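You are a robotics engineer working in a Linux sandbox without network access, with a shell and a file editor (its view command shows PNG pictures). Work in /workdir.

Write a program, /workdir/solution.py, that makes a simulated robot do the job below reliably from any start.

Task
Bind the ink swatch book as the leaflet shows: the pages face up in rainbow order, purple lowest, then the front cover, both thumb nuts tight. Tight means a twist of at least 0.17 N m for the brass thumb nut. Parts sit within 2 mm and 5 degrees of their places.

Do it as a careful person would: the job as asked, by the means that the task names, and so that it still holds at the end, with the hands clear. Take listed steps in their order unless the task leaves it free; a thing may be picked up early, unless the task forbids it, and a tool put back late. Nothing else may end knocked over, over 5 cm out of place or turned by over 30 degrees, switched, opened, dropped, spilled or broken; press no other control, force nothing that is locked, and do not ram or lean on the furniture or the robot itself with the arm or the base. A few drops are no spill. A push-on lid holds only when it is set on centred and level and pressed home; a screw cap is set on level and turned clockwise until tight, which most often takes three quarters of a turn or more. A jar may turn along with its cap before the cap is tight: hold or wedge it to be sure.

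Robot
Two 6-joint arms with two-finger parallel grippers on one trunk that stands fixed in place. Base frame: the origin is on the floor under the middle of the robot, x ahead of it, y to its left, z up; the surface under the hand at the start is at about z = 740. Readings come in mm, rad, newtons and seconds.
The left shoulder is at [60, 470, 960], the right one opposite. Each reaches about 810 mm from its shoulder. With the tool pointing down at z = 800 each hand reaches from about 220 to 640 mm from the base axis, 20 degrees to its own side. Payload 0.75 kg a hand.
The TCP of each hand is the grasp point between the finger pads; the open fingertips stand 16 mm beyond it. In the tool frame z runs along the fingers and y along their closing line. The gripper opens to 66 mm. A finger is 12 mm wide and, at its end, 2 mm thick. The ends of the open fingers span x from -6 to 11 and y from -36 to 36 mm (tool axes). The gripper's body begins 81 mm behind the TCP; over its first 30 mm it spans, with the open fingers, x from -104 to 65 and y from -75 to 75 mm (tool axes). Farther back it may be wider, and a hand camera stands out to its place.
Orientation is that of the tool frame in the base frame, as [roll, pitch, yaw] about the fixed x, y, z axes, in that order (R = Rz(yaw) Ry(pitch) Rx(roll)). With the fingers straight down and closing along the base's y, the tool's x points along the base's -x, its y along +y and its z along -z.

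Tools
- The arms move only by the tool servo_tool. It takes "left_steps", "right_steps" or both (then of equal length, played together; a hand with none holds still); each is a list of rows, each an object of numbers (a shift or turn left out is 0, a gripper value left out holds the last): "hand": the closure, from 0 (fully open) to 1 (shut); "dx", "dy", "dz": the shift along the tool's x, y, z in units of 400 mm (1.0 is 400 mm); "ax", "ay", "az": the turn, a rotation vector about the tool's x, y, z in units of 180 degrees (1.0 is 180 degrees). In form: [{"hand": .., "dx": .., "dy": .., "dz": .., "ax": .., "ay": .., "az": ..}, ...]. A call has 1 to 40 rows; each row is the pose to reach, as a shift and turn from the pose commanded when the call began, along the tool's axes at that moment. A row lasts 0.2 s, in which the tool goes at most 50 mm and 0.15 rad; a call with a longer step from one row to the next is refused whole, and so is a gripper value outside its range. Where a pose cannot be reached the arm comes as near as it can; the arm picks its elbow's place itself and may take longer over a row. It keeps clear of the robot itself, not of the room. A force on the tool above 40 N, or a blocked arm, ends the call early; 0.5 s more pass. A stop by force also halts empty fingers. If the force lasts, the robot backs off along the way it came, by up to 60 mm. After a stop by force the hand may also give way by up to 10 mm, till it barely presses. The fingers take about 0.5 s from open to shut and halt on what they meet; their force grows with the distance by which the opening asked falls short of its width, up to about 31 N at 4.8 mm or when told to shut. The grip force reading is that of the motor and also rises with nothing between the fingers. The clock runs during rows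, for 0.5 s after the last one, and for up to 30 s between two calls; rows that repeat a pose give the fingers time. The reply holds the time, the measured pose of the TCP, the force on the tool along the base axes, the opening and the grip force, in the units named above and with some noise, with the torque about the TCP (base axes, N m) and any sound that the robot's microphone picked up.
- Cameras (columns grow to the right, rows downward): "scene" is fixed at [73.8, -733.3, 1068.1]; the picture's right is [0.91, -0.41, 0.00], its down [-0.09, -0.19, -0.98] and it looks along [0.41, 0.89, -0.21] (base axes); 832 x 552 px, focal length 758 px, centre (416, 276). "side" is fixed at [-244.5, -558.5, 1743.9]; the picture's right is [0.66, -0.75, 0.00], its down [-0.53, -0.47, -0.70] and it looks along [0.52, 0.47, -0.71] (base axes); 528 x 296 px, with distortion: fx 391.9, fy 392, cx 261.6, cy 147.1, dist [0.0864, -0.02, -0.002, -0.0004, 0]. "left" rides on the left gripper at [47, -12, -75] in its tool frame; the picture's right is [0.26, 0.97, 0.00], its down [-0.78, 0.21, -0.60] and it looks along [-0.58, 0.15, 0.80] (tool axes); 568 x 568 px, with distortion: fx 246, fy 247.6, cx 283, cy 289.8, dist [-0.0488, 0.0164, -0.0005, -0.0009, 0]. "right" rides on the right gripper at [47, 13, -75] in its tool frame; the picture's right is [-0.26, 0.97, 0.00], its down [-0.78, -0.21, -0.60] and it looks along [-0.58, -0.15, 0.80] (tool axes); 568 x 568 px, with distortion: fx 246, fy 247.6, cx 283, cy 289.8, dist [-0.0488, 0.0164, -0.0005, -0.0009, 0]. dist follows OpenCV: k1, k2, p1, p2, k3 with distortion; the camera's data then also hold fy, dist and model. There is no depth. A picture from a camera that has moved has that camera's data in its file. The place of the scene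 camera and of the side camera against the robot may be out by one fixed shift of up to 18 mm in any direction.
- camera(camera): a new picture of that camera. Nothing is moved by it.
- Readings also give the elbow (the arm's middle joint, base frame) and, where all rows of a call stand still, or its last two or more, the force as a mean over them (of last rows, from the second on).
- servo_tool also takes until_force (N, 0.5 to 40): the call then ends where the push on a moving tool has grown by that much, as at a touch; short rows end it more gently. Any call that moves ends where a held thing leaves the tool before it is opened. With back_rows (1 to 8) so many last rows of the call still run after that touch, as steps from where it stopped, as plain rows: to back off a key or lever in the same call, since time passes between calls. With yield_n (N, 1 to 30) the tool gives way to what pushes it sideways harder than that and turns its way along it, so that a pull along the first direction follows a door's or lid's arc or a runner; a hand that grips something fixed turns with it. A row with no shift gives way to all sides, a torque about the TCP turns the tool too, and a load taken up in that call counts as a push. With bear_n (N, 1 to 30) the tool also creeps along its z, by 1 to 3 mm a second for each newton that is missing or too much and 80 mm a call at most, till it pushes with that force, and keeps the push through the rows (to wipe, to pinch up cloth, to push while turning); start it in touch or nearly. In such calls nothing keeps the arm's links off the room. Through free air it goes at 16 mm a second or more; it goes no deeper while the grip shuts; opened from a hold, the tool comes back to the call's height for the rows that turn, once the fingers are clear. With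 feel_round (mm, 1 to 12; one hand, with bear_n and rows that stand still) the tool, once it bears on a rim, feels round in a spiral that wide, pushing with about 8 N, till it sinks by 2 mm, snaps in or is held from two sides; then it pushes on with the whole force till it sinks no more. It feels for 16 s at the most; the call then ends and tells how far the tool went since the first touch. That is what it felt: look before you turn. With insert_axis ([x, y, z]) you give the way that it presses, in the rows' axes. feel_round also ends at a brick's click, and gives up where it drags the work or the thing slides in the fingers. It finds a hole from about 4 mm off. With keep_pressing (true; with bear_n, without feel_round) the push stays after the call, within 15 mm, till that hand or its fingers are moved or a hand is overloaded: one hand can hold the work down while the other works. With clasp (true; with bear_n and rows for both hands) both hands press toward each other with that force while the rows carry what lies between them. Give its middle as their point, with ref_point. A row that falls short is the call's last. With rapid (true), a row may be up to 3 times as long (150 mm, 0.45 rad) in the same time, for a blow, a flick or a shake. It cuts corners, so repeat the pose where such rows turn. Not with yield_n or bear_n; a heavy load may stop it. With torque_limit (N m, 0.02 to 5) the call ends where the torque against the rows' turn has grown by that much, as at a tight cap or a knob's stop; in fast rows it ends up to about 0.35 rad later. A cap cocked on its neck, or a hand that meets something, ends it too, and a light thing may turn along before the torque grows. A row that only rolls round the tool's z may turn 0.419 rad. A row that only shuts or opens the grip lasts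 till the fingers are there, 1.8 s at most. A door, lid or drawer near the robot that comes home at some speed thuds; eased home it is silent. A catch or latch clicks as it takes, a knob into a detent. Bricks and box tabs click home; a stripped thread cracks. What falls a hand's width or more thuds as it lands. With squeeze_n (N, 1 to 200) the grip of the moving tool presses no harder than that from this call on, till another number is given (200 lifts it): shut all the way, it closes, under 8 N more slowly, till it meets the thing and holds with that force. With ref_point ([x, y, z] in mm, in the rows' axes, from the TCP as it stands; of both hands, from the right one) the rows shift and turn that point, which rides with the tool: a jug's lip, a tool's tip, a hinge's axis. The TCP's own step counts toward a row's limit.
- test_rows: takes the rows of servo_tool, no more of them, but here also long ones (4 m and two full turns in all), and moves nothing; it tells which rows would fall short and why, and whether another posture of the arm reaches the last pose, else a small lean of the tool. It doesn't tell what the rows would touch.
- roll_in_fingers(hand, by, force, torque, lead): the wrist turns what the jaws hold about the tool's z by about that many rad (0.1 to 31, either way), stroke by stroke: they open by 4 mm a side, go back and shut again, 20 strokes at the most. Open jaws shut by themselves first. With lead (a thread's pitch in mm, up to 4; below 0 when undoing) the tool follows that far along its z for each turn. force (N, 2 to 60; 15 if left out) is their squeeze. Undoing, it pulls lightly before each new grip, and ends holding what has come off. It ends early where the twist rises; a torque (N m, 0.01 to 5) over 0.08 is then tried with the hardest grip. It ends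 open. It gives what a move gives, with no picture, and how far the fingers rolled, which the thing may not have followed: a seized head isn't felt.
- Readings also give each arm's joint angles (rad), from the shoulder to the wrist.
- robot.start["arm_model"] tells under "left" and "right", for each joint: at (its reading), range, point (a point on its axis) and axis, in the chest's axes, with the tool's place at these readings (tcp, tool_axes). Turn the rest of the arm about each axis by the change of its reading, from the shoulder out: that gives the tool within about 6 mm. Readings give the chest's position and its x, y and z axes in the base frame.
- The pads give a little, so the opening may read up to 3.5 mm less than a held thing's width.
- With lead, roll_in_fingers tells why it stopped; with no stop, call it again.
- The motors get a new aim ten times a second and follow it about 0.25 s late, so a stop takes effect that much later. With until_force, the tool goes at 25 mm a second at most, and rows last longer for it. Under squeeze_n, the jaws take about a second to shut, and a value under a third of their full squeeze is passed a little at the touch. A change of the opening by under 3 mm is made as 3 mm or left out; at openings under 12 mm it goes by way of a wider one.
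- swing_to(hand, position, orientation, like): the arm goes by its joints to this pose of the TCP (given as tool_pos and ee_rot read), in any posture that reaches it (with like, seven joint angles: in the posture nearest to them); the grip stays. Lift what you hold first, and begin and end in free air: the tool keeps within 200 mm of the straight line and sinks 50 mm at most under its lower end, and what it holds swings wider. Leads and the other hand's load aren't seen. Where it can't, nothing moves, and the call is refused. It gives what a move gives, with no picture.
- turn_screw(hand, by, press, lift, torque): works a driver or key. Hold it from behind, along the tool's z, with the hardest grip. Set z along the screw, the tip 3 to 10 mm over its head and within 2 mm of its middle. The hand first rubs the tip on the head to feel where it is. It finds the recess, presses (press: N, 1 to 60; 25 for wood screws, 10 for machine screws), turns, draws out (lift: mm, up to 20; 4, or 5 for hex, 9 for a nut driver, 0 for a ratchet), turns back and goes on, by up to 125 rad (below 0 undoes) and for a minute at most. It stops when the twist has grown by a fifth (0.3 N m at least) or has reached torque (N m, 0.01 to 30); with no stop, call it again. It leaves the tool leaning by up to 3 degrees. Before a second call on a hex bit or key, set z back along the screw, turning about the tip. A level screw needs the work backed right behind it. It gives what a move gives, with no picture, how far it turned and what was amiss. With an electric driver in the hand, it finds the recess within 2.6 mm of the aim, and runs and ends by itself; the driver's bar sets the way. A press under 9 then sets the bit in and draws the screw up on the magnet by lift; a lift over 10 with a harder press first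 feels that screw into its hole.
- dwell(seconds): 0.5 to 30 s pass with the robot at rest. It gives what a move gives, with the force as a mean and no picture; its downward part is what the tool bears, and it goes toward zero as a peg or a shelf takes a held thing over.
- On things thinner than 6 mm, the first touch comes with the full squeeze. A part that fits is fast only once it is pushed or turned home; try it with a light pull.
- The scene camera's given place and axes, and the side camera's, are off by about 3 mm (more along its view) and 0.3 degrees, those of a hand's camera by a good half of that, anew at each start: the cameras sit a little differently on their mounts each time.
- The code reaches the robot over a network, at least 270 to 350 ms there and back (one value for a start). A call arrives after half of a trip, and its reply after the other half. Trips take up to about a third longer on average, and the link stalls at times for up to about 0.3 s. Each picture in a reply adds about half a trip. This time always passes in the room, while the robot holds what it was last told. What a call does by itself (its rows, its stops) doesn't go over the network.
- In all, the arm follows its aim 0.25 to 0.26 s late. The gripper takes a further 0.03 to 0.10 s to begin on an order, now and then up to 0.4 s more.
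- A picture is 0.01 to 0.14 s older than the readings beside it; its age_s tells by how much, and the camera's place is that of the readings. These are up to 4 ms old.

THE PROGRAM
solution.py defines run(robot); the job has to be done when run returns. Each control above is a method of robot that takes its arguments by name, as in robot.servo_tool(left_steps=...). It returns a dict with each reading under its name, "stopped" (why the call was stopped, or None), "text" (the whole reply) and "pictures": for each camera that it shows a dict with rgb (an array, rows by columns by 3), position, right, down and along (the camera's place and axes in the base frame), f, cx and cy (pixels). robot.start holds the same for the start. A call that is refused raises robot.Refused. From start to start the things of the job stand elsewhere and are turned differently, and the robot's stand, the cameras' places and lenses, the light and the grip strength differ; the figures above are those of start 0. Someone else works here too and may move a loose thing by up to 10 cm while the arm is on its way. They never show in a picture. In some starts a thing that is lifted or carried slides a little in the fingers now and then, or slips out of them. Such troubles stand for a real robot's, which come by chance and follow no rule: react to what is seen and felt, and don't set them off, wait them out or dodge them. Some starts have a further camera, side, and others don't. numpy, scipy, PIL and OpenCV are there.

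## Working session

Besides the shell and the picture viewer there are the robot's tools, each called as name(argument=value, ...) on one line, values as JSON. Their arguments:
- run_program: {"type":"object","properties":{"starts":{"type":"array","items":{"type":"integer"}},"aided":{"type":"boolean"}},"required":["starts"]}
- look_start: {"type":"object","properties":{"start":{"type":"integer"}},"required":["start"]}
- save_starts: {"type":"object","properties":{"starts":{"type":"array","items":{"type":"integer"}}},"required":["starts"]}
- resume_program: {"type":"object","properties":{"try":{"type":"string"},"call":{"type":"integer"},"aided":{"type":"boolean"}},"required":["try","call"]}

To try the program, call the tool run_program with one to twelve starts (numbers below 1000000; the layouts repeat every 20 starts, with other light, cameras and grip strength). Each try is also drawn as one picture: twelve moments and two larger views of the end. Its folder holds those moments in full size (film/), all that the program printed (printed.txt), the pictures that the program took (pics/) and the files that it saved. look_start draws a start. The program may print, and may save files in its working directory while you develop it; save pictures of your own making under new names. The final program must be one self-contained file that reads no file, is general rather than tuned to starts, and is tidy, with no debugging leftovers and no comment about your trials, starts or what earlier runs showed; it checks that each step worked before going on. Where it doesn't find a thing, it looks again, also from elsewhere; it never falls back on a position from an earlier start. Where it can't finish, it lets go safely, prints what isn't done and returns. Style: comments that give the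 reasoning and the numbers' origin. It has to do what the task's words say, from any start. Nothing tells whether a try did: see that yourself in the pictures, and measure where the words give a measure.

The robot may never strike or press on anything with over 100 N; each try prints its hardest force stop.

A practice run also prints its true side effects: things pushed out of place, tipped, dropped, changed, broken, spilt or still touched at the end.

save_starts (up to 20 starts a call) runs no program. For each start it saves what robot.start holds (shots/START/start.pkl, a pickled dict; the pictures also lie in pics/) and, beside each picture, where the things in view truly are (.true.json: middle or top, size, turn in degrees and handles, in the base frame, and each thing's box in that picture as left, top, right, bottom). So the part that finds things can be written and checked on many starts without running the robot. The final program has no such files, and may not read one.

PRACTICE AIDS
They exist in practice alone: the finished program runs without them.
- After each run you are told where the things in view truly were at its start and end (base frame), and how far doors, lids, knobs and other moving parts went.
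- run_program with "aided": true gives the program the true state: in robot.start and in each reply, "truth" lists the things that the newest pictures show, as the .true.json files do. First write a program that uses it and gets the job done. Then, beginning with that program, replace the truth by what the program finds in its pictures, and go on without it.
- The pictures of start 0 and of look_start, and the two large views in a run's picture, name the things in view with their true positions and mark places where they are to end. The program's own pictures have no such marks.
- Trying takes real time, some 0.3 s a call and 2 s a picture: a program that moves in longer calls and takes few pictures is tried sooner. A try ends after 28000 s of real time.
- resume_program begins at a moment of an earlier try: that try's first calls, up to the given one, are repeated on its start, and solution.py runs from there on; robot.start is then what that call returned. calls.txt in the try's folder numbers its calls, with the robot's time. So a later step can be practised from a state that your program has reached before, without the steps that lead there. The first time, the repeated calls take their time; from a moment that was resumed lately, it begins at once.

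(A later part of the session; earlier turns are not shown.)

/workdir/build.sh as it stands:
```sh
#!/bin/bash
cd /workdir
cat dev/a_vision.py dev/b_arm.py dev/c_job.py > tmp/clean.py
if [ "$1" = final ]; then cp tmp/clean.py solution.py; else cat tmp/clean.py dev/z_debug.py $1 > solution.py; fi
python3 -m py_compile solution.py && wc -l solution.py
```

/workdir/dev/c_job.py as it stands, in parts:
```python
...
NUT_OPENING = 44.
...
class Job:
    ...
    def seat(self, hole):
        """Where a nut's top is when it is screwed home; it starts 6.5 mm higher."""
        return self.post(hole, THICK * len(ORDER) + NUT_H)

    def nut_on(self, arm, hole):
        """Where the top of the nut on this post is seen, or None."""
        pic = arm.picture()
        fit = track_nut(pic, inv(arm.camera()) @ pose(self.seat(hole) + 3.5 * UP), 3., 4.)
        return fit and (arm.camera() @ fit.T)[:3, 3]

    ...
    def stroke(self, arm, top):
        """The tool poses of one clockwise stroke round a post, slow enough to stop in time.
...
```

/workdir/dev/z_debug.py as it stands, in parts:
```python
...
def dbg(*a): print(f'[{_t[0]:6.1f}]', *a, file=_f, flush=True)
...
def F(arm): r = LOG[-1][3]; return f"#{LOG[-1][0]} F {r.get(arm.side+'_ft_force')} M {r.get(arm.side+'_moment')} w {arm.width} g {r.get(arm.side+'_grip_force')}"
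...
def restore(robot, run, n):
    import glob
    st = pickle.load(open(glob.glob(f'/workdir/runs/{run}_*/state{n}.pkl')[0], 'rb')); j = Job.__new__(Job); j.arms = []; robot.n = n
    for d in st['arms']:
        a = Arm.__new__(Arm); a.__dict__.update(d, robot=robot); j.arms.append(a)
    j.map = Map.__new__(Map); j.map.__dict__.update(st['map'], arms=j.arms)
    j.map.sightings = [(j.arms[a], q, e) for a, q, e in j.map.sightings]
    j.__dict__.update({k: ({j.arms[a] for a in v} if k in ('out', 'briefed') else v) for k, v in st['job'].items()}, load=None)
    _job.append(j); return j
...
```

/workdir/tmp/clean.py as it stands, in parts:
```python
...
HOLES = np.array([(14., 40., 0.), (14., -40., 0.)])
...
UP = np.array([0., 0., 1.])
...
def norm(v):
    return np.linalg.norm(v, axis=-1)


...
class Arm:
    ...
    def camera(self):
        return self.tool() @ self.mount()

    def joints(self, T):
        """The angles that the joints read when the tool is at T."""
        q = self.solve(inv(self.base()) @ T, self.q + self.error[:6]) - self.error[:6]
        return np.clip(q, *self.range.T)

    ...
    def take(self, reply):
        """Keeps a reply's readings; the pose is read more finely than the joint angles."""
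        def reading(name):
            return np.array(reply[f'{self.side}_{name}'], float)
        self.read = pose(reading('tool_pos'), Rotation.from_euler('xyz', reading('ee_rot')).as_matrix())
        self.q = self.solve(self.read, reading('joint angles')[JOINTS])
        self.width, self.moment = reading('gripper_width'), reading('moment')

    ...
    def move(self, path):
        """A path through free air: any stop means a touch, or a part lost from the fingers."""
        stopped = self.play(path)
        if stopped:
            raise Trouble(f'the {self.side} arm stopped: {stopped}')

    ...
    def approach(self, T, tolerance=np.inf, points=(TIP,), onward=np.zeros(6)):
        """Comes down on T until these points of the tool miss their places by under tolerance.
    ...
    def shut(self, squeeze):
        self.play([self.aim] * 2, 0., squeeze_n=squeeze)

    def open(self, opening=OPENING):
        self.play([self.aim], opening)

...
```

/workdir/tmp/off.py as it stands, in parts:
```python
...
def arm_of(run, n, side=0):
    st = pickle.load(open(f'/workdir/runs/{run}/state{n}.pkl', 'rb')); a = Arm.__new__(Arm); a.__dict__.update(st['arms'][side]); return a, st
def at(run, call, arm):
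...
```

```bash
cd /workdir && cat dev/a_vision.py
```

```text
"""Bind the ink swatch book: thread six pages and the cover on the posts, then screw on both nuts.

The hand cameras do all the measuring. Edge models of the parts are fitted to their pictures, and
the same fits calibrate the arms, whose readings are some degrees and millimetres off.
Units are mm, rad, N and N m; a pose is a 4 x 4 matrix.
"""
from itertools import product, takewhile

import cv2
import numpy as np
from scipy.spatial.transform import Rotation

# ------------------------------------------------------------------------------------- the parts
# Sizes are measured from close pictures of the parts. Each frame lies in the middle of the part's
# top face, z up; for pages and book, x points to the bound edge and y runs along it.
ORDER = ('purple', 'blue', 'green', 'yellow', 'orange', 'red', 'cover')  # bottom to top
TAB = dict(zip(ORDER, (-52.5, -31.5, -10.5, 10.5, 31.5, 52.5, None)))    # y of the 18 x 8 index tab
TINT = dict(zip(ORDER, ((.48, .31, .61), (.25, .38, .65), (.42, .53, .27), (.94, .78, .24),
                        (.89, .50, .19), (.73, .25, .23), (.61, .48, .34))))  # RGB over label white
HALF_X, HALF_Y, THICK = 24., 63., 3.
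HOLES = np.array([(14., 40., 0.), (14., -40., 0.)])
HOLE_R, POST_R, POST_H = 3.6, 2.8, 34.
LABEL = (-20.2, 4., -50., 50.)
NUT_R, NUT_H, NUT_GRIP_H, BORE_R = 12.3, 14., 9., 3.
PAGE_TOP, BOOK_TOP = 13., 15.  # over the board: a page on its rest, the back cover in its cradle
BOARD_Z = 750.                 # a 10 mm board on the 740 mm table; a first guess only
UP = np.array([0., 0., 1.])
DEG = np.pi / 180


# -------------------------------------------------------------------------------------- geometry
def pose(p=(0, 0, 0), R=np.eye(3)):
    T = np.eye(4)
    T[:3, :3], T[:3, 3] = R, p
    return T


def rot(v):
    return cv2.Rodrigues(np.array(v, float))[0]


def rotvec(T):
    return Rotation.from_matrix(T[:3, :3]).as_rotvec()


def axes(x, y, z):
    """The rotation nearest to three rounded axes."""
    return Rotation.from_matrix(np.array([x, y, z]).T).as_matrix()


def inv(T):
    return pose(-T[:3, :3].T @ T[:3, 3], T[:3, :3].T)


def apply(T, P):
    return np.asarray(P, float) @ T[:3, :3].T + T[:3, 3]


def apply_all(T, P):
    """The points P under each of many poses."""
    return P @ np.swapaxes(T[..., :3, :3], -1, -2) + T[..., None, :3, 3]


def twist(v):
    return pose(v[:3], rot(v[3:]))


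def turn_about(point, v):
    R = rot(v)
    return pose(point - R @ point, R)


def gap(A, B):
    """The shift and turn, in base axes, from pose B to pose A."""
    return np.r_[(A - B)[:3, 3], rotvec(A[:3, :3] @ B[:3, :3].T)]


def norm(v):
    return np.linalg.norm(v, axis=-1)


def unit(v):
    return np.asarray(v, float) / (norm(v)[..., None] + 1e-12)


def raised(T, dz):
    return pose(UP * dz) @ T


def flat(p, yaw=0.):
    return pose(p, rot(UP * yaw))


def yaw_of(T):
    return np.arctan2(T[1, 0], T[0, 0])


def tilt_of(T):
    return np.arccos(np.clip(T[2, 2], -1, 1))


# -------------------------------------------------------------------------------------- pictures
class Picture:
    def __init__(self, shot):
        # A slight blur takes out the grain without moving edges.
        self.img = cv2.GaussianBlur(np.asarray(shot['rgb'], np.float32), (0, 0), 0.6)
        self.f = np.array([shot['f'], shot.get('fy', shot['f'])])
        self.c = np.array([shot['cx'], shot['cy']])
        self.dist = np.array(shot.get('dist', np.zeros(5)), float)
        self.given = pose(shot['position'], axes(shot['right'], shot['down'], shot['along']))
        self.free = np.ones(self.img.shape[:2], np.float32)  # 0 where the fingers block the view

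    def project(self, P):
        """Pixels of points in the camera's frame; far outside for those it cannot see."""
        ahead = P[..., 2] > 5
        z = np.where(ahead, P[..., 2], 1.)
        x, y = P[..., 0] / z, P[..., 1] / z
        r2 = x * x + y * y
        k1, k2, p1, p2, k3 = self.dist
        g = 1 + r2 * (k1 + r2 * (k2 + r2 * k3))
        uv = np.stack([x * g + 2 * p1 * x * y + p2 * (r2 + 2 * x * x),
                       y * g + 2 * p2 * x * y + p1 * (r2 + 2 * y * y)], -1)
        return np.where((ahead & (r2 < 4))[..., None], uv * self.f + self.c, -1000.)

    def rays(self, uv):
        K = np.array([[self.f[0], 0, self.c[0]], [0, self.f[1], self.c[1]], [0, 0, 1]])
        xy = cv2.undistortPoints(np.array(uv, float).reshape(-1, 1, 2), K, self.dist)[:, 0]
        return np.c_[xy, np.ones(len(xy))]

    def on_plane(self, camera, uv, z):
        """Where the rays through these pixels meet a level plane."""
        d = self.rays(uv) @ camera[:3, :3].T
        return camera[:3, 3] + d * ((z - camera[2, 3]) / np.minimum(d[:, 2:], -1e-3))

    def sample(self, uv, img=None):
        grid = np.asarray(uv, np.float32).reshape(len(uv), -1, 2)
        out = cv2.remap(self.img if img is None else img, grid, None, cv2.INTER_LINEAR)
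        return out[:, 0] if uv.ndim == 2 else out

    def shows(self, uv):
        return self.sample(uv, self.free) > 0.99

    def colours(self, T, P):
        uv = self.project(apply(T, P))
        return self.sample(uv)[self.shows(uv)]

    def mask_fingers(self, mount, opening):
        """Casts every other ray through the two tapered fingers, grown by a millimetre."""
        h, w = self.free.shape
        d = self.rays(np.mgrid[:w:2, :h:2].T) @ mount[:3, :3].T
        hit = np.zeros(len(d), bool)
        for back in np.arange(0., 78., 2.):
            reach = (TIP[2] + 1 - back - mount[2, 3]) / np.maximum(d[:, 2:], 1e-3)
            x, y = (mount[:2, 3] + d[:, :2] * reach).T
            side = np.abs(y) - opening / 2
            hit |= ((np.abs(x - TIP[0]) < TIP_HALF + 0.7 + 0.22 * back)
                    & (side > -0.7) & (side < 3.6 + 0.45 * back))
        hit = (hit | (d[:, 2] < 0.42)).reshape(-1, (w + 1) // 2).astype(np.uint8)
        self.free = 1. - np.float32(cv2.dilate(cv2.resize(hit, (w, h)), np.ones((3, 3))))


# ----------------------------------------------------------------------------------- edge models
# A model has one row per edge point: place, tangent, direction into the part, kind of contrast.
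# RIM is a top edge that only shows where the side face under it is turned away from the camera.
ANY, RIM, WHITE, DARK, BLACK, BRASS = range(6)
TIP, TIP_HALF = np.array([3.35, 0., 16.]), 4.75  # middle and half width of the fingers' ends


def line(a, b, kind, inward=None, step=2.5):
    a, b = np.array(a, float), np.array(b, float)
    length, along = norm(b - a), unit(b - a)
    at = np.linspace(1.5, length - 1.5, max(2, int(length / step)))  # corners are blurred
    rest = np.r_[along, np.cross(UP, along) if inward is None else inward, kind]
    return np.c_[a + at[:, None] * along, np.tile(rest, (len(at), 1))]


def ring(middle, radius, kind, n=16):
    a = np.arange(n) * 2 * np.pi / n
    out = np.c_[np.cos(a), np.sin(a), np.zeros(n)]
    return np.c_[middle + radius * out, np.cross(UP, out), -out, np.full(n, kind)]


def box(x0, x1, y0, y1, kind, step=2.5):
    c = [(x0, y0, 0), (x1, y0, 0), (x1, y1, 0), (x0, y1, 0)]
    return np.vstack([line(c[i - 1], c[i], kind, step=step) for i in range(4)])


def facing(E, eye):
    """Which of these edges have their outside toward the eye."""
    return ((eye - E[:, :3]) * E[:, 6:9]).sum(1) < 0


def finger_edges():
    """The open fingers' outline: ends 66 mm apart, flanks that widen by 0.2 mm per mm."""
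    return np.vstack([edge for s in (-1, 1) for edge in (
        line((-1.4, 33 * s, 16), (8.1, 33 * s, 16), BLACK, (0, 0, -1), 1.2),
        line((-1.4, 33 * s, 16), (-9., 33 * s, -20), BLACK, (1, 0, 0)),
        line((8.1, 35.9 * s, 16), (13.4, 44.5 * s, -8), BLACK, (-1, 0, 0)))])


def page_edges(name='cover'):
    rim = box(-HALF_X, HALF_X, -HALF_Y, HALF_Y, RIM)
    if TAB[name] is not None:
        rim = rim[(rim[:, 0] > 0.1 - HALF_X) | (np.abs(rim[:, 1] - TAB[name]) > 11)]
    return np.vstack([rim, box(*LABEL, WHITE)] + [ring(hole, HOLE_R, DARK) for hole in HOLES])


def post_edges(eye, foot, hole):
    """The flanks and far rim of a post, from the height foot up to its 1 mm chamfer."""
    side = np.cross(UP, unit((eye - hole) * (1, 1, 0)))
    top = ring(hole + UP * (POST_H - 1), POST_R, BRASS)
    return np.vstack([top[~facing(top, eye)]] + [
        line(hole + s * POST_R * side + UP * foot, hole + s * POST_R * side + UP * POST_H, BRASS,
             -s * side, 1.5) for s in (-1, 1)])


def book_edges(eye):
    """The posts, and the four pale cradle corners that lie flush round the bare back cover.

    The cover's own rim is left out: it hardly shows against the shaded board.
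    """
    corner = np.array([(12.4, 63.5), (24.5, 63.5), (24.5, 51.3), (30.3, 51.3), (30.3, 69.2), (12.4, 69.2)])
    edges = [post_edges(eye, 0., hole) for hole in HOLES]
    for sx, sy in product((1, -1), repeat=2):
        c = np.c_[corner * (sx, sy), np.zeros(6)][::sx * sy]
        edges += [line(c[i - 1], c[i], WHITE, step=2.) for i in range(6)]
    return np.vstack(edges)


def nut_edges(eye):
    low = ring(-UP * NUT_GRIP_H, NUT_R, ANY, 36)
    return np.vstack([ring(UP * 0, NUT_R, ANY, 36), ring(UP * 0, BORE_R, ANY, 12), low[facing(low, eye)]])


def blueness(rgb):
    """Under 0.4 for brass, lit or shaded; about 0.6 for the wood and the covers."""
    return rgb[..., 2] / (rgb[..., :2].mean(-1) + 1)


def contrast(outside, inside, kind):
    """The step across an edge, scaled to about grey levels."""
    step = inside - outside
    return np.select([kind == WHITE, kind == DARK, kind == BLACK, kind == BRASS],
                     [1.7 * (inside.min(-1) - outside.min(-1)), -step.sum(-1) / 1.7,
                      outside.max(-1) - inside.max(-1), 150 * (blueness(outside) - blueness(inside))],
                     norm(step))


def find_edges(pic, T, E, reach):
    """Looks up to reach pixels across each model edge for the contrast that belongs there."""
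    uv = pic.project(apply(T, E[:, :3]))
    along = unit(pic.project(apply(T, E[:, :3] + 0.2 * E[:, 3:6])) - uv)
    across = along[:, ::-1] * (-1, 1)
    inward = pic.project(apply(T, E[:, :3] + 0.2 * E[:, 6:9])) - uv
    across *= np.where((inward * across).sum(1) < 0, -1, 1)[:, None]
    at = np.arange(-reach - 1.5, reach + 1.6, 0.5)
    grid = uv[:, None] + at[:, None] * across[:, None]
    profile = sum(pic.sample(grid + k * along[:, None]) for k in (-1, 0, 1)) / 3
    G = contrast(profile[:, :-2], profile[:, 2:], E[:, 9:])
    light = profile.max(2)  # the fingers stay under 105 of 255 in any light
    G *= (E[:, 9:] != BLACK) | (np.c_[light[:, 5:], light[:, -3:]] < 105)
    peaks = G[:, 1:-1] * (G[:, 1:-1] >= G[:, :-2]) * (G[:, 1:-1] > G[:, 2:])
    k = np.argmax(peaks * np.exp(-0.5 * (at[2:-2] / reach) ** 2), 1)
    rows = np.arange(len(E))
    a, b, c = (G[rows, k + i] for i in range(3))
    offset = at[k + 2] + 0.25 * np.clip((a - c) / np.minimum(a - 2 * b + c, -1e-6), -1, 1)
    eye = inv(T)[:3, 3]
    seen = pic.shows(grid[:, [0, len(at) // 2, -1]]).all(1)
    seen &= (E[:, 9] != RIM) | (((eye - E[:, :3]) * E[:, 6:9]).sum(1) > -0.08 * eye[2])
    weight = np.minimum(b / 20, 1) * (seen & (peaks[rows, k] > 5))  # 5 grey levels is just grain
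    return uv + offset[:, None] * across, across, weight, seen


class Fit:
    """The pose T (model to camera) that lays a model's edges on the picture's.

    The search narrows in each round, and far hits count less and less. sigma says how far the
    pose may stray from the guess, along and about the model's axes.
    """
    FREE = (1e3, 1e3, 1e3, .15, .15, 1.)

    def __init__(self, pic, guess, E, reaches=(7, 5, 3, 2, 2), sigma=FREE):
        T, prior = guess, np.diag(np.array(sigma) ** -2.)

        def miss(T):
            return ((hit - pic.project(apply(T, E[:, :3]))) * across).sum(1)

        for reach in reaches:
            hit, across, weight, seen = find_edges(pic, T, E, reach)
            for _ in range(3):
                r = miss(T)
                J = np.stack([(r - miss(T @ twist(e))) / e.sum()
                              for e in np.diag([.01] * 3 + [1e-4] * 3)], 1)
                w = 4 * weight / (1 + (4 * r / reach) ** 2) ** 2  # a clear edge is good to 0.5 px
                w *= np.abs(J).max(1) < 1e5
                back = inv(T) @ guess
                H = J.T @ (J * w[:, None]) + prior
                T = T @ twist(np.linalg.solve(H, J.T @ (w * r) + prior @ np.r_[back[:3, 3], rotvec(back)]))
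        self.T, self.cov = T, np.linalg.inv(H)
        self.matched = (weight > 0) & (np.abs(miss(T)) < 0.8)
        self.seen = seen.sum()
        self.share = self.matched.sum() / max(self.seen, 1)


def sweep(pic, T, E, shifts, width):
    """How well a model fits at each of many shifts, by the contrast width mm to either side."""
    uv = [pic.project(apply(T, shifts[:, None] + E[:, :3] + s * width * E[:, 6:9])) for s in (-1, 1)]
    score = np.clip(contrast(pic.sample(uv[0]), pic.sample(uv[1]), E[:, 9]) / 25, -1, 1)
    return (score * pic.shows(uv[0]) * pic.shows(uv[1])).mean(1)


def lattice(*ranges):
    return np.array(list(product(*ranges)), float)


# ----------------------------------------------------------------------------- finding the parts
MARGIN = np.r_[lattice((-14, -4, 6), (-56.5, 56.5), [0]), lattice([14], range(-28, 29, 14), [0])]


def blobs(mask, smallest):
    contours, tree = cv2.findContours(np.uint8(mask), cv2.RETR_CCOMP, cv2.CHAIN_APPROX_SIMPLE)
    return [cv2.convexHull(c)[:, 0].astype(np.float32) for i, c in enumerate(contours)
            if tree[0, i, 3] < 0 and cv2.contourArea(c) > smallest]


def corners(hull):
    """Drops a hull's least corners until four are left; None unless they keep most of its area."""
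    P = hull
    while len(P) > 4:
        a, b = np.roll(P, 1, 0) - P, np.roll(P, -1, 0) - P
        P = np.delete(P, np.argmin(np.abs(a[:, 0] * b[:, 1] - a[:, 1] * b[:, 0])), 0)
    return P if len(P) == 4 and cv2.contourArea(P) > 0.85 * cv2.contourArea(hull) else None


def label_guesses(pic, camera, level):
    """Page poses from white 24 x 100 patches in a plain margin, best first, for any brightness."""
    white, guesses = pic.img.min(2), []
    for threshold in range(60, 250, 15):
        for quad in map(corners, blobs(white > threshold, 100)):
            if quad is None:
                continue
            P = pic.on_plane(camera, quad, level)
            sides = np.roll(P, -1, 0) - P
            short, long = sorted([(sides[0] - sides[2]) / 2, (sides[1] - sides[3]) / 2], key=norm)
            aspect = norm(long) / max(norm(short), 1)
            if not (70 < norm(long) < 150 and 2.8 < aspect < 6.2):
                continue
            middle = camera[:3, 3] + (P.mean(0) - camera[:3, 3]) * 100 / norm(long)
            for s in (1, -1):  # the wide margin tells which way round the page lies
                T = inv(camera) @ flat(middle, np.arctan2(-s * long[0], s * long[1])) @ pose((8.1, 0, 0))
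                margin = pic.sample(pic.project(apply(T, MARGIN)))
                spread = np.median(np.abs(margin[6:] - np.median(margin[:6], 0)).max(1))
                if spread < 35 and np.median(margin.min(1)) < threshold:
                    guesses.append((spread + 10 * abs(aspect - 4.13), T))
    return [T for _, T in sorted(guesses, key=lambda g: g[0])]


def label_white(pic, T):
    c = pic.colours(T, lattice((-17, -8, 1), range(-46, 47, 4), [0]))
    return np.median(c[c.min(1) >= np.percentile(c.min(1), 70)], 0)  # skips the printed leaves


def page_name(pic, fit):
    """Names a well fitted page by its margin's hue; the nearest two hues are 0.18 apart."""
    margin = pic.colours(fit.T, MARGIN)
    if fit.share < 0.7 or fit.seen < 100 or len(margin) < 3:
        return None
    error = norm(unit(np.median(margin, 0) / label_white(pic, fit.T)) - unit(list(TINT.values())))
    return ORDER[np.argmin(error)] if error.min() < 0.13 else None


def find_pages(pic, camera, board):
    found, tried = {}, []
    for T in label_guesses(pic, camera, board + PAGE_TOP):
        sight = unit(apply(T, (-8, 0, 0)))
        if (any(norm(sight - unit(apply(f.T, (-8, 0, 0)))) < 0.03 for f in found.values())
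                or sum(norm(sight - s) < 0.02 and T[:3, 0] @ x > 0 for s, x in tried) > 1):
            continue
        tried.append((sight, T[:3, 0]))
        fit = Fit(pic, T, page_edges())
        name = page_name(pic, fit)
        if name is None or abs((camera @ fit.T)[2, 3] - board - 20) > 50:
            continue
        # The leaflet's drawings fit the model too, but they lie on white paper.
        around = pic.colours(fit.T, box(-36, 36, -75, 75, ANY, 6)[:, :3]) / label_white(pic, fit.T)
        if np.mean(around.min(1) > 0.85) < 0.2 and (name not in found or fit.share > found[name].share):
            found[name] = fit
    return found


def track_page(pic, guess, name):
    """Fits a page that should be within about 8 mm of a guess; None if it is not."""
    E = page_edges(name)
    for wide in (False, True):
        if wide:
            shifts = lattice(range(-6, 7, 2), range(-12, 13, 2), range(-6, 7, 3))
            guess = guess @ pose(shifts[np.argmax(sweep(pic, guess, E[::2], shifts, 1.3))])
        fit = Fit(pic, guess, E, (12, 8, 5, 3, 2, 2))
        if page_name(pic, fit) == name:
            return fit
    return None


def track_held_page(pic, guess, name):
    """As track_page, for a page that may also have tipped about the fingers' closing line."""
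    for tip in (0, 8, -8, 16, -16, 26, -26):
        fit = track_page(pic, guess @ pose(R=rot((tip * DEG, 0, 0))), name)
        if fit:
            return fit
    return None


def track_book(pic, guess):
    E = book_edges(inv(guess)[:3, 3])
    shifts = lattice(np.arange(-6, 7, 1.5), np.arange(-6, 7, 1.5), range(-6, 7, 3))
    guess = guess @ pose(shifts[np.argmax(sweep(pic, guess, E, shifts, 1.3))])
    fit = Fit(pic, guess, E, (4, 3, 2, 2), (1e3, 1e3, 5., .01, .01, 1.))
    return fit if fit.share > 0.65 and fit.seen > 130 else None


def find_book(pic, camera, board, middle):
    """Sweeps an upright post over the board, then fits the book to pairs of them 80 mm apart."""
    spots = lattice(range(-150, 151, 2), range(-150, 151, 2), [0])
    origin = inv(camera) @ pose((*middle, board + BOOK_TOP))
    eye = inv(origin)[:3, 3]
    side = 6 * np.cross(UP, unit((eye - spots) * (1, 1, 0)))[:, None]
    axis = spots[:, None] + np.outer(np.linspace(2, POST_H - 2, 7), UP)
    blue = np.where(pic.free > 0, blueness(pic.img), 0)
    left, post, right = (pic.sample(pic.project(apply(origin, axis + s * side)), blue) for s in (-1, 0, 1))
    score = (np.clip(np.minimum(left, right) - post, 0, 0.3) * (post > 0)).mean(1)
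    posts = []
    while len(posts) < 6 and score.max() > 0.08:
        posts.append(spots[score.argmax()])
        score[norm(spots - posts[-1]) < 12] = 0
    fits = []
    for a, b in product(posts, repeat=2):
        if abs(norm(a - b) - 80) < 12:
            guess = flat((a + b) / 2, np.arctan2(b[0] - a[0], a[1] - b[1])) @ pose((-HOLES[0, 0], 0, 0))
            fits.append(track_book(pic, origin @ guess))
    return max(filter(None, fits), key=lambda f: f.share, default=None)


def track_nut(pic, guess, span=6., depth=4.):
    """Fits an upright nut within span mm sideways and depth mm in height of a guess."""
    E = nut_edges(inv(guess)[:3, 3])
    side = np.arange(-span, span + .1, 0.75)
    shifts = lattice(side, side, np.linspace(-depth, depth, 5))
    guess = guess @ pose(shifts[np.argmax(sweep(pic, guess, E, shifts, 0.8))])
    fit = Fit(pic, guess, E, (3, 2.5, 2, 2), (5., 5., depth, .02, .02, .001))
    top = pic.colours(fit.T, ring(UP * 0, 8., ANY)[:, :3])
    brass = len(top) > 4 and np.median(blueness(top)) < 0.5
    return fit if brass and fit.share > 0.65 and fit.seen > 30 else None


def find_nuts(pic, camera, board):
    """Brass reflects hardly any blue: fits a nut to each such patch of about its size."""
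    blue, found, tried = blueness(pic.img), [], []
    for threshold in np.arange(0.2, 0.55, 0.08):
        for hull in blobs(blue < threshold, 80):
            P = pic.on_plane(camera, hull, board + NUT_H - 3)
            (x, y), size, _ = cv2.minAreaRect(np.float32(P[:, :2]))
            spot = np.array([x, y, board + NUT_H])
            if 19 < min(size) and max(size) < 42 and all(norm(spot - s) > 4 for s in tried):
                tried.append(spot)
                fit = track_nut(pic, inv(camera) @ pose(spot), depth=2.)
                if fit and all(norm((fit.T - f.T)[:3, 3]) > 15 for f in found):
                    found.append(fit)
    return found
```

```bash
cd /workdir && ls runs/011_start1 | head -40; grep -n "CHECKPOINT\|FASTEN" runs/011_start1/dbg.txt; awk '/CHECKPOINT 237/,0' runs/011_start1/dbg.txt | cut -c1-230 | sed -n 95,200p
```

```text
calls.txt
dbg.txt
film
film.png
log.pkl
pics
printed.txt
solution.py
state109.pkl
state129.pkl
state159.pkl
state186.pkl
state210.pkl
state237.pkl
state33.pkl
state4.pkl
state409.pkl
state442.pkl
state469.pkl
state59.pkl
state85.pkl
5:[   7.9] CHECKPOINT 4
34:[  61.6] CHECKPOINT 33
36:[  61.6] CHECKPOINT 33
61:[ 115.4] CHECKPOINT 59
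63:[ 115.4] CHECKPOINT 59
88:[ 169.7] CHECKPOINT 85
90:[ 169.7] CHECKPOINT 85
115:[ 215.6] CHECKPOINT 109
117:[ 215.6] CHECKPOINT 109
135:[ 258.7] CHECKPOINT 129
160:[ 329.4] CHECKPOINT 159
162:[ 329.4] CHECKPOINT 159
187:[ 386.1] CHECKPOINT 186
189:[ 386.1] CHECKPOINT 186
214:[ 430.8] CHECKPOINT 210
216:[ 430.8] CHECKPOINT 210
217:[ 430.8] FASTEN [14. 40.  0.] [441.48 178.42 803.13]
243:[ 480.9] CHECKPOINT 237
244:[ 480.9] FASTEN [14. 40.  0.] [441.48 178.45 803.21]
412:[1008.6] CHECKPOINT 409
413:[1008.6] FASTEN [ 14. -40.   0.] [441.54  98.45 803.21]
442:[1071.0] CHECKPOINT 442
443:[1071.0] FASTEN [ 14. -40.   0.] [441.43  98.73 803.36]
469:[1120.2] CHECKPOINT 469
470:[1120.2] FASTEN [ 14. -40.   0.] [441.46  98.74 803.29]
[ 791.9]   open went [-0.39 -0.17 -0.03  0.06  0.15 -0.85] #331 F [-1.8, 1.5, 0.7] M [-0.04, -0.08, 0.05] w 44.4 g 0.2
[ 798.4]   approach left [444.26 179.62 813.21] x 1 miss [ 0.8  -0.16  0.55 -0.05  0.09  0.04] lag [-1.43  7.95 11.99 -3.25 -5.6   0.52] #332 F [1.7, 0.4, 1.1] M [0.02, 0.05, 0.0] w 44.4 g 0.1
[ 799.7]    #334 picture left
[ 799.7]   nut_on (array([0.31, 0.92, 2.7 ]), 'in tool', array([ 0.06,  0.02, -1.15]))
[ 802.9]   shut went [-1.31 -0.55 -1.99 -0.01  0.3  -0.12] #335 F [-0.1, -1.1, 1.6] M [0.07, 0.08, 0.03] w 23.6 g 10.3
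[ 810.9]   stroke None [442.31 177.98 810.18] q-aim [ -2.63  -0.54 -12.91   4.83   6.64   7.24] #336 F [1.2, 0.2, 4.4] M [0.08, -0.02, 0.02] w 23.6 g 9.8
[ 812.2]   open went [-0.28 -0.04 -0.17  0.06 -0.1  -0.17] #337 F [1.9, -0.4, 0.7] M [0.01, 0.02, 0.02] w 44.4 g 0.1
[ 822.5]   approach left [444.4  179.9  813.21] x 2 miss [-0.72 -0.38 -0.63  0.02  0.   -0.14] lag [-2.6   6.89 10.49 -3.63 -4.91  1.05] #339 F [-1.0, 0.0, 0.9] M [0.03, 0.05, -0.03] w 44.4 g 0.0
[ 823.9]    #341 picture left
[ 823.9]   nut_on (array([0.06, 0.38, 2.64]), 'in tool', array([-0.63, -0.25, -1.58]))
[ 827.0]   shut went [ 0.46  0.22 -0.94 -0.2   0.07  0.11] #342 F [1.1, -1.3, 2.3] M [0.04, 0.05, -0.04] w 23.2 g 10.0
[ 835.1]   stroke None [441.98 176.99 810.52] q-aim [  0.26  -1.38 -11.51   4.67   2.83   9.4 ] #343 F [-0.6, -0.2, 5.6] M [-0.02, -0.1, 0.04] w 22.8 g 9.7
[ 836.3]   open went [-0.28  0.7  -0.29  0.08  0.02 -0.29] #344 F [-0.6, 0.1, 0.7] M [0.02, 0.04, 0.04] w 43.6 g 0.0
[ 842.8]   approach left [444.31 179.68 813.21] x 1 miss [-0.33  0.36 -0.04  0.    0.05  0.01] lag [-2.41  7.32  9.59 -3.91 -4.84  1.33] #345 F [0.2, -0.4, 1.3] M [0.04, 0.05, 0.0] w 43.6 g 0.0
[ 844.4]    #347 picture left
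[ 844.4]   nut_on (array([-0.09,  0.39,  2.42]), 'in tool', array([-0.05, -0.72, -0.86]))
[ 847.6]   shut went [-0.35 -0.49 -1.55 -0.2   0.08 -0.01] #348 F [1.5, -1.1, 1.3] M [0.08, 0.11, -0.03] w 24.0 g 9.7
[ 855.7]   stroke None [442.03 177.06 810.85] q-aim [ -1.53  -1.83 -10.68  10.03   2.87   0.93] #349 F [1.4, -1.4, 5.1] M [0.03, 0.02, 0.02] w 24.0 g 9.4
[ 856.9]   open went [-0.34  0.58 -0.35  0.25 -0.03 -0.39] #350 F [-0.2, 0.1, -0.1] M [-0.03, 0.05, 0.01] w 44.0 g 0.0
[ 867.2]   approach left [444.19 179.6  813.21] x 2 miss [-0.94 -0.1  -0.25 -0.19 -0.06  0.41] lag [-1.71  6.67 13.73 -5.05 -6.45  0.15] #352 F [-0.5, -0.8, 2.0] M [0.04, 0.1, 0.0] w 44.0 g 0.1
[ 868.5]    #354 picture left
[ 868.5]   nut_on (array([-0.24,  0.79,  1.88]), 'in tool', array([-0.91,  0.06, -0.52]))
[ 871.7]   shut went [-0.13 -0.26 -2.07 -0.1   0.22 -0.12] #355 F [1.4, -1.9, 3.1] M [0.07, 0.12, 0.01] w 24.4 g 9.8
[ 880.0]   stroke None [441.78 177.87 809.94] q-aim [ -1.86  -1.58 -10.93   4.41   0.5    4.44] #356 F [0.7, 0.4, 5.7] M [0.08, 0.0, 0.04] w 24.4 g 9.6
[ 881.2]   open went [-0.71 -0.25  0.24 -0.04  0.18 -0.23] #357 F [-0.6, 1.0, 0.7] M [-0.05, -0.07, -0.01] w 44.4 g 0.0
[ 891.6]   approach left [444.05 179.81 813.21] x 2 miss [ 0.13  0.13  0.56 -0.03  0.05 -0.21] lag [-1.72  7.79 11.29 -5.17 -5.73  2.08] #359 F [0.6, -1.1, 0.8] M [0.04, 0.05, -0.03] w 44.4 g 0.2
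[ 892.9]    #361 picture left
[ 892.9]   nut_on (array([-0.02,  0.9 ,  1.85]), 'in tool', array([-0.13, -0.25,  0.22]))
[ 896.1]   shut went [-0.16 -0.39 -1.16 -0.27  0.05  0.22] #362 F [0.0, -0.2, 2.8] M [0.05, 0.11, 0.06] w 23.6 g 9.5
[ 904.7]   stroke None [442.17 176.81 811.31] q-aim [ -0.38  -1.87 -13.83   6.72   4.49  -2.41] #363 F [1.2, -0.9, 6.1] M [0.0, 0.01, 0.04] w 23.2 g 9.3
[ 906.0]   open went [-0.36  0.78 -0.76  0.16 -0.05 -0.  ] #364 F [0.8, 0.3, 0.5] M [0.06, 0.06, -0.05] w 44.4 g 0.1
[ 912.6]   approach left [444.12 179.96 813.21] x 1 miss [ 0.46  0.17  0.08 -0.03 -0.02 -0.  ] lag [-1.24  7.63 11.72 -5.33 -5.73  2.69] #365 F [0.4, -0.2, 0.8] M [0.08, 0.04, -0.02] w 44.4 g 0.2
[ 914.0]    #367 picture left
[ 914.0]   nut_on (array([0.3 , 0.69, 1.07]), 'in tool', array([ 0.03, -0.51,  0.51]))
[ 917.3]   shut went [-1.14 -0.38 -1.67 -0.15  0.15 -0.13] #368 F [0.9, -1.5, 3.5] M [0.07, 0.12, -0.04] w 23.2 g 9.2
[ 925.3]   stroke None [441.69 177.81 810.82] q-aim [-0.99 -3.83 -9.33  5.97  2.66  4.04] #369 F [0.8, 0.5, 7.2] M [0.13, 0.05, 0.01] w 22.8 g 9.6
[ 926.5]   open went [ 0.12  0.27 -0.06  0.08 -0.1  -0.28] #370 F [-0.3, -0.5, 0.6] M [0.01, 0.04, 0.01] w 43.6 g 0.1
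[ 933.0]   approach left [444.35 179.89 813.21] x 1 miss [-0.22 -0.24 -0.66  0.18 -0.19 -0.15] lag [-2.53  7.35 10.98 -2.7  -4.27  1.36] #371 F [0.4, 0.3, 0.9] M [0.06, 0.05, -0.02] w 43.6 g 0.1
[ 934.4]    #373 picture left
[ 934.4]   nut_on (array([-0.32,  0.57,  1.33]), 'in tool', array([ 0.22, -0.11, -0.3 ]))
[ 937.6]   shut went [-0.36 -0.02 -1.01 -0.24  0.3   0.01] #374 F [0.7, -1.1, 3.2] M [0.06, 0.17, -0.03] w 24.0 g 9.9
[ 945.6]   stroke None [441.88 176.99 810.22] q-aim [ -0.22  -1.52 -11.47   6.26   1.95   6.45] #375 F [2.2, -1.8, 5.7] M [0.07, 0.03, 0.06] w 22.8 g 9.1
[ 946.9]   open went [-0.28  0.69 -0.58  0.08 -0.03 -0.41] #376 F [0.6, 0.2, 0.6] M [0.03, 0.0, 0.0] w 43.6 g 0.0
[ 953.4]   approach left [444.06 179.79 813.21] x 1 miss [ 0.37  0.18  0.32 -0.2   0.11  0.31] lag [-1.32  7.51 11.27 -4.99 -4.45  1.01] #377 F [-0.2, -0.6, 1.1] M [0.05, 0.06, -0.04] w 43.6 g 0.0
[ 954.7]    #379 picture left
[ 954.7]   nut_on (array([-0.2 ,  0.83,  1.11]), 'in tool', array([0.25, 0.02, 0.82]))
[ 957.9]   shut went [ 0.18  0.19 -1.21 -0.1  -0.01 -0.13] #380 F [2.5, -0.5, 5.4] M [0.03, 0.01, -0.02] w 24.0 g 10.1
[ 963.9]    #381 servo_tool ['stopped in row 13 (left hand): the torque grew by the amount asked; the commanded pose is now the measured one']
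[ 963.9]   stroke stopped in row 13 (l [443.72 178.45 811.5 ] q-aim [0. 0. 0. 0. 0. 0.] #381 F [-1.4, 0.6, -1.9] M [-0.07, -0.15, -0.02] w 22.8 g 10.0
[ 965.1]   open went [ 0.34  0.48  0.05  0.19 -0.05  0.57] #382 F [0.2, -0.1, 0.1] M [0.01, 0.01, -0.01] w 43.6 g 0.0
[ 973.6]   approach left [444.02 179.91 813.21] x 2 miss [ 0.9  -0.31 -0.79  0.19 -0.02  0.  ] lag [-1.9  16.54  2.45  1.48 -0.65 -7.7 ] #384 F [0.8, -0.6, 1.1] M [0.04, 0.08, 0.0] w 43.6 g 0.0
[ 975.0]    #386 picture left
[ 975.0]   nut_on (array([-0.05,  1.09,  1.04]), 'in tool', array([ 0.56,  0.56, -0.13]))
[ 977.6]   shut went [-0.35 -0.16 -0.77 -0.21  0.13 -0.  ] #387 F [0.3, 0.4, 8.8] M [0.07, 0.13, 0.03] w 23.6 g 19.8
[ 979.0]   stroke None [444.47 179.63 811.36] q-aim [  0.66 -14.14  -1.23   2.18  -3.06  28.54] #388 F [0.5, -1.1, 7.3] M [0.05, 0.04, 0.15] w 23.6 g 20.1
[ 980.5]   stroke None [444.49 179.43 811.37] q-aim [  1.29 -13.53  -2.44   0.74  -1.57  27.12] #389 F [1.3, -1.6, 4.9] M [0.08, 0.09, 0.19] w 23.6 g 20.1
[ 981.9]   stroke None [444.46 179.34 811.34] q-aim [  0.45 -14.17  -1.13   3.02  -3.07  28.27] #390 F [0.7, -0.6, 4.2] M [0.06, 0.05, 0.2] w 23.6 g 19.8
[ 983.3]   stroke None [444.47 179.2  811.38] q-aim [  1.27 -14.73  -0.24   0.71  -4.26  31.26] #391 F [1.3, -1.5, 5.8] M [0.08, 0.08, 0.23] w 23.6 g 19.8
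[ 984.8]   stroke None [444.47 179.11 811.27] q-aim [  1.11 -14.58  -0.11   1.    -4.45  32.06] #392 F [1.1, -0.9, 4.9] M [-0.01, 0.02, 0.17] w 24.0 g 20.4
[ 986.2]   stroke None [444.76 179.04 811.45] q-aim [ -0.   -13.67  -2.46   2.7   -1.87  24.44] #393 F [-0.3, -0.4, 3.4] M [-0.04, 0.05, 0.22] w 24.0 g 20.5
[ 987.7]   stroke None [444.67 178.91 811.37] q-aim [  0.57 -14.38  -0.85   1.38  -3.85  29.39] #394 F [0.6, -0.5, 4.9] M [0.01, 0.03, 0.18] w 24.0 g 20.8
[ 989.1]   stroke None [444.57 178.71 811.26] q-aim [  0.72 -14.19  -0.8    1.53  -3.92  23.53] #395 F [-0.8, -0.1, 3.0] M [-0.04, -0.01, 0.18] w 24.0 g 21.0
[ 990.5]   stroke None [444.45 178.63 811.23] q-aim [ -0.01 -14.23  -0.58   3.64  -3.7   20.84] #396 F [-1.3, -1.0, 2.4] M [-0.11, -0.03, 0.18] w 24.0 g 20.9
[ 992.0]   stroke None [444.46 178.54 811.23] q-aim [  0.   -13.78  -1.42   3.27  -2.57  17.13] #397 F [-1.2, 0.6, 3.1] M [-0.04, -0.03, 0.15] w 24.0 g 20.3
[ 993.4]   stroke None [444.16 178.62 810.95] q-aim [  0.39 -14.6    1.2    2.11  -4.97  22.86] #398 F [-0.7, -1.4, 2.6] M [-0.02, -0.02, 0.14] w 24.0 g 20.4
[ 994.8]   stroke None [444.16 178.53 810.93] q-aim [ -0.12 -14.12   0.38   3.18  -3.87  15.88] #399 F [-1.2, -0.4, 3.1] M [-0.06, -0.08, 0.12] w 23.6 g 19.8
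[ 996.3]   stroke None [444.06 178.43 810.83] q-aim [ -0.13 -14.19   0.91   3.28  -4.46  13.72] #400 F [-1.9, 0.9, 3.7] M [-0.05, -0.03, 0.05] w 23.2 g 18.3
[ 997.7]   stroke None [443.96 178.32 810.83] q-aim [  0.14 -14.28   1.05   2.55  -4.45  13.26] #401 F [-1.1, -0.6, 3.0] M [-0.05, -0.03, 0.02] w 23.2 g 17.7
[ 999.6]   stroke None [443.97 178.31 810.75] q-aim [  0.13 -14.57   1.94   1.85  -5.74  10.38] #402 F [-0.3, -1.2, 6.0] M [0.03, 0.01, 0.07] w 22.4 g 18.9
[1001.1]   stroke None [443.89 178.22 810.74] q-aim [  0.32 -13.22  -0.58   1.14  -2.13  19.12] #403 F [-0.7, 0.2, 3.7] M [-0.05, -0.06, 0.2] w 22.4 g 19.1
[1002.5]   stroke None [443.78 178.12 810.74] q-aim [  0.26 -13.59   0.12   1.35  -2.93  25.79] #404 F [-1.9, 0.2, 3.3] M [-0.01, -0.07, 0.25] w 22.4 g 18.4
[1003.9]   stroke None [443.69 178.13 810.63] q-aim [ -0.03 -13.13  -0.31   1.64  -2.07  29.29] #405 F [-1.3, -0.5, 3.7] M [0.09, -0.05, 0.3] w 22.4 g 18.1
[1005.2]   open went [ 0.12  0.37 -0.16  0.09 -0.11 -0.98] #406 F [0.2, -0.7, 0.9] M [0.01, 0.04, 0.01] w 44.4 g 0.1
[1008.6]    #409 picture left
[1008.6]   nut_on (array([0.32, 1.07, 0.81]), 'in tool', array([-2.2 , -1.44, 30.9 ]))
[1008.6] CHECKPOINT 409
[1008.6] FASTEN [ 14. -40.   0.] [441.54  98.45 803.21]
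[1012.5]    #412 picture left
[1012.5]   nut_on False
[1016.4]    #415 picture left
[1016.4]     saw  | marks 18
[1016.4]   nuts [array([339.62,  98.61, 767.08])]
[1019.7]   open went [-0.18  0.11 -0.31  0.09  0.07  0.01] #417 F [0.6, 0.0, 1.2] M [0.07, 0.01, -0.02] w 44.4 g 0.2
[1022.3]   approach left [341.3   96.37 798.08] x 1 miss [ 2.48  0.65 -0.43  0.25 -0.32  0.19] lag [  0.16  12.97   7.45  10.06  -2.17 -13.96] #418 F [0.3, -1.2, 0.6] M [0.09, 0.0, -0.03] w 44.4 g 0.1
[1023.7]    #420 picture left
[1023.7]     saw  | marks 18
[1027.0]   approach left [341.52  95.89 777.74] x 1 miss [-0.26 -0.19  0.9  -0.11 -0.13  0.01] lag [ -0.32  14.65   6.05  10.49  -1.01 -14.82] #421 F [0.4, -0.9, 1.1] M [0.08, 0.05, 0.0] w 44.4 g 0.0
[1028.4]   lower 4.9 went [-0.54  0.66 -5.11 -0.02  0.03 -0.05] #422 F [0.5, -0.9, 1.4] M [0.09, 0.06, 0.03] w 44.4 g 0.0
[1031.1]   shut went [-0.39  1.89 -2.35  0.47  0.35 -0.09] #423 F [-1.1, 1.7, 3.5] M [-0.04, -0.03, -0.01] w 24.0 g 9.4
[1034.4]    #426 picture left
[1034.4]     saw  | marks 18
[1034.4]   held [338.26  99.95 812.67] yaw 126.7 tilt [1.24 1.39] slip [-2.01 -0.06  3.62  0.13 -0.57  0.  ]
[1040.9]   approach left [442.04  97.87 833.6 ] x 1 miss [-2.14 -0.66 -1.11 -0.16  0.38  0.13] lag [ -1.54  15.01   1.47   3.35   0.33 -15.77] #428 F [-0.9, 0.5, 1.5] M [0.04, 0.07, -0.05] w 24.0 g 10.1
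[1042.2]    #430 picture left
[1042.2]     saw cover(0.72,[-0.7  0.4  0.5]) | marks 18
[1042.2]   held [439.01  98.45 829.39] yaw 135.8 tilt [0.08 1.01] slip [ 0.29  0.01  0.51  0.27 -0.59 -0.  ]
[1054.5]   approach left [442.1   97.96 822.75] x 3 miss [ 0.29 -0.23  0.67 -0.28 -0.01  0.06] lag [ 0.37 13.66  4.63  1.31 -3.53 -9.85] #433 F [0.9, -0.8, 0.8] M [0.06, 0.09, 0.02] w 24.0 g 10.0
[1056.8]   lower 10.2 went [ 1.37 -0.38 -8.67 -0.22 -0.18  0.  ] #434 F [-1.0, 0.3, 4.7] M [-0.06, -0.03, -0.01] w 22.8 g 10.0
[1058.1]    #436 picture left
[1058.1] RECOVER <run_path>.Trouble: the nut part cannot be made out in the fingers
[1064.5]   approach left [340.39  97.26 790.63] x 1 miss [ 0.94  0.07  1.1   0.01 -0.71 -0.24] lag [ -0.9   16.02   2.31   7.67   0.15 -12.89] #438 F [0.5, -0.7, 1.5] M [0.1, 0.06, -0.02] w 22.8 g 9.7
[1067.2]   approach left [340.39  97.26 774.63] x 1 miss [ 0.74  0.14  0.42 -0.05  0.01  0.11] lag [ -0.03  16.15   2.91   7.26  -0.33 -12.76] #439 F [0.1, -0.4, 0.4] M [0.1, 0.07, 0.01] w 22.8 g 9.9
[1068.7]   lower 4.4 went [-0.03  0.29 -3.42 -0.04  0.07 -0.03] #440 F [-0.6, 1.4, 6.6] M [0.09, 0.03, -0.03] w 22.8 g 9.8
[1070.0]   open went [-0.58  0.61 -2.02  0.14  0.12 -0.12] #441 F [0.1, 0.3, 4.3] M [0.18, -0.05, 0.0] w 65.6 g 0.1
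[1071.0]   open went [-0.  -0.  -0.1 -0.   0.  -0. ] #442 F [-1.1, 0.7, 7.6] M [0.2, -0.13, 0.01] w 65.6 g 0.1
[1071.0] CHECKPOINT 442
```

```bash
cd /workdir && sed -n 355,395p runs/011_start1/calls.txt | cut -c1-200; cat runs/011_start1/printed.txt | tail -30; cat shots/1/pics/*left*.true.json | head -c 2500
```

```text
355 871.7 s servo_tool
356 880.0 s servo_tool
357 881.2 s servo_tool
358 887.7 s servo_tool
359 891.6 s servo_tool
360 892.9 s dwell
361 893.2 s camera
362 896.1 s servo_tool
363 904.7 s servo_tool
364 906.0 s servo_tool
365 912.6 s servo_tool
366 914.0 s dwell
367 914.3 s camera
368 917.3 s servo_tool
369 925.3 s servo_tool
370 926.5 s servo_tool
371 933.0 s servo_tool
372 934.4 s dwell
373 934.7 s camera
374 937.6 s servo_tool
375 945.6 s servo_tool
376 946.9 s servo_tool
377 953.4 s servo_tool
378 954.7 s dwell
379 955.0 s camera
380 957.9 s servo_tool
381 963.9 s servo_tool
382 965.1 s servo_tool
383 969.8 s servo_tool
384 973.6 s servo_tool
385 975.0 s dwell
386 975.3 s camera
387 977.6 s servo_tool
388 979.0 s servo_tool
389 980.5 s servo_tool
390 981.9 s servo_tool
391 983.3 s servo_tool
392 984.8 s servo_tool
393 986.2 s servo_tool
394 987.7 s servo_tool
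395 989.1 s servo_tool
Done: the purple page
Done: the blue page
Done: the green page
Done: the yellow page
Done: the orange page
Done: the red page
Done: the cover
Done: one nut
Trying again: the nut part cannot be made out in the fingers
Done: the other nut
{"time_s": 0.0, "things": [{"name": "purple swatch page", "centre": [416.0, -55.0, 761.0], "size": [126.0, 56.0, 3.0], "yaw": -90.0, "tilt": 0, "foot_top_z": [760.0, 763.0], "box": [57, 133, 153, 195]}, {"name": "blue swatch page", "centre": [504.0, 325.0, 761.0], "size": [126.0, 56.0, 3.0], "yaw": -90.0, "tilt": 0, "foot_top_z": [760.0, 763.0], "box": [286, 244, 352, 276]}, {"name": "green swatch page", "centre": [328.0, -55.0, 761.0], "size": [126.0, 56.0, 3.0], "yaw": -90.0, "tilt": 0, "foot_top_z": [760.0, 763.0], "box": [31, 58, 148, 135]}, {"name": "yellow swatch page", "centre": [328.0, 325.0, 761.0], "size": [126.0, 56.0, 3.0], "yaw": -90.0, "tilt": 0, "foot_top_z": [760.0, 763.0], "box": [314, 146, 399, 198]}, {"name": "orange swatch page", "centre": [504.0, -55.0, 761.0], "size": [126.0, 56.0, 3.0], "yaw": -90.0, "tilt": 0, "foot_top_z": [760.0, 763.0], "box": [75, 198, 151, 220]}, {"name": "red swatch page", "centre": [416.0, 325.0, 761.0], "size": [126.0, 56.0, 3.0], "yaw": -90.0, "tilt": 0, "foot_top_z": [760.0, 763.0], "box": [298, 202, 374, 242]}, {"name": "front cover", "centre": [512.0, 135.0, 761.0], "size": [126.0, 48.0, 3.0], "yaw": -90.0, "tilt": 0, "foot_top_z": [760.0, 763.0], "box": [199, 228, 259, 261]}, {"name": "brass thumb nut", "centre": [332.0, 175.0, 757.0], "size": [25.0, 25.0, 14.0], "yaw": -90.0, "tilt": 0, "foot_top_z": [750.0, 764.0], "box": [256, 137, 272, 156]}, {"name": "brass thumb nut", "centre": [332.0, 95.0, 757.0], "size": [25.0, 25.0, 14.0], "yaw": -90.0, "tilt": 0, "foot_top_z":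 [750.0, 764.0], "box": [201, 121, 220, 141]}, {"name": "back cover with posts", "centre": [420.0, 135.0, 780.0], "size": [126.0, 48.0, 37.0], "yaw": -90.0, "tilt": 0, "foot_top_z": [762.0, 799.0], "box": [191, 173, 270, 222]}, {"name": "leaf-stamped t-shirt", "centre": [448.0, -306.0, 770.0], "corners": [[346.0, -308.0, 788.0], [445.0, -404.0, 756.0], [563.0, -333.0, 742.0], [481.0, -207.0, 745.0]], "top_z": 834.0, "own_corners": [[467.0, -258.0, 742.0], [462.0, -323.0, 741.0], [465.0, -390.0, 741.0], [409.0, -244.0, 741.0]], "lies_open": 0.21, "neck": [437.0, -359.0, 767.0], "box": [-8, 118, 21, 192]}, {"name": "swatch book board", "centre": [420.0, 135.0, 753.0], "size": [540.0, 270.0, 25.0], "yaw": -90.0, "tilt": 0, "foot_top_z": [740.0, 765.0], "box": [13, 25, 412, 281]}, {"name": "leaflet", "centre": [676.0, 138.0, 873.0], "size": [420.0, 193.0, 265.0], "yaw": -92.0, "tilt": 0, "foot_top_z": [740.0, 1005.0], "box": [95, 259, 317, 4
```

```bash
cd /workdir && python3 - <<'E'
import re
s=open('dev/z_debug.py').read()
s=s.replace("glob.glob(f'/workdir/runs/{run}_*/state{n}.pkl')[0]","f'/workdir/runs/{run}/state{n}.pkl'").replace("    import glob\n","")
open('dev/z_debug.py','w').write(s)
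E
cat > dev/x3.py <<'E'
def truth(robot, arm, near):
    r = robot.camera(camera=arm.side)
    t = r['truth']; t = t['things'] if isinstance(t, dict) else t
    n = [x for x in t if 'nut' in x['name'] and norm(np.array(x['centre'][:2]) - near[:2]) < 15]
    b = [x for x in t if 'back cover' in x['name'] or 'front' in x['name']]
    return [(x['centre'], x['yaw']) for x in n + b[:1]]
def _run(robot):
    job = restore(robot, '011_start1', 237); arm = job.arms[0]
    for a in job.arms: a.take(robot.start)
    arm.aim = arm.q.copy(); hole = HOLES[0]
    arm.open(NUT_OPENING)
    axis = job.seat(hole) + 2 * UP
    dbg('start', truth(robot, arm, axis))
    for squeeze, sense in ((12, 1), (24, 1), (200, 1), (200, 1), (200, -1)):
        poses = job.stroke(arm, axis)[::sense]
        path = np.array([arm.joints(T) for T in poses])
        arm.approach(poses[0], 1., onward=path[6] - path[0])
        top = job.nut_on(arm, hole)
        axis[:2] += 0.6 * (top - axis)[:2]
        dbg('SQUEEZE', squeeze, sense, len(path), truth(robot, arm, axis))
        arm.shut(squeeze)
        path = path[1:] + arm.aim - path[0]
        for q in path[:16]:
            arm.move([q] * 3)
            dbg('  step q6 %.1f' % np.degrees(arm.q[5]), 'defl %.0f' % ((arm.q - arm.aim)[5] * 1e3), F(arm), truth(robot, arm, axis))
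        arm.open(NUT_OPENING)
        dbg('opened', truth(robot, arm, axis))
E
./build.sh dev/x3.py
```

```text
1320 solution.py
```

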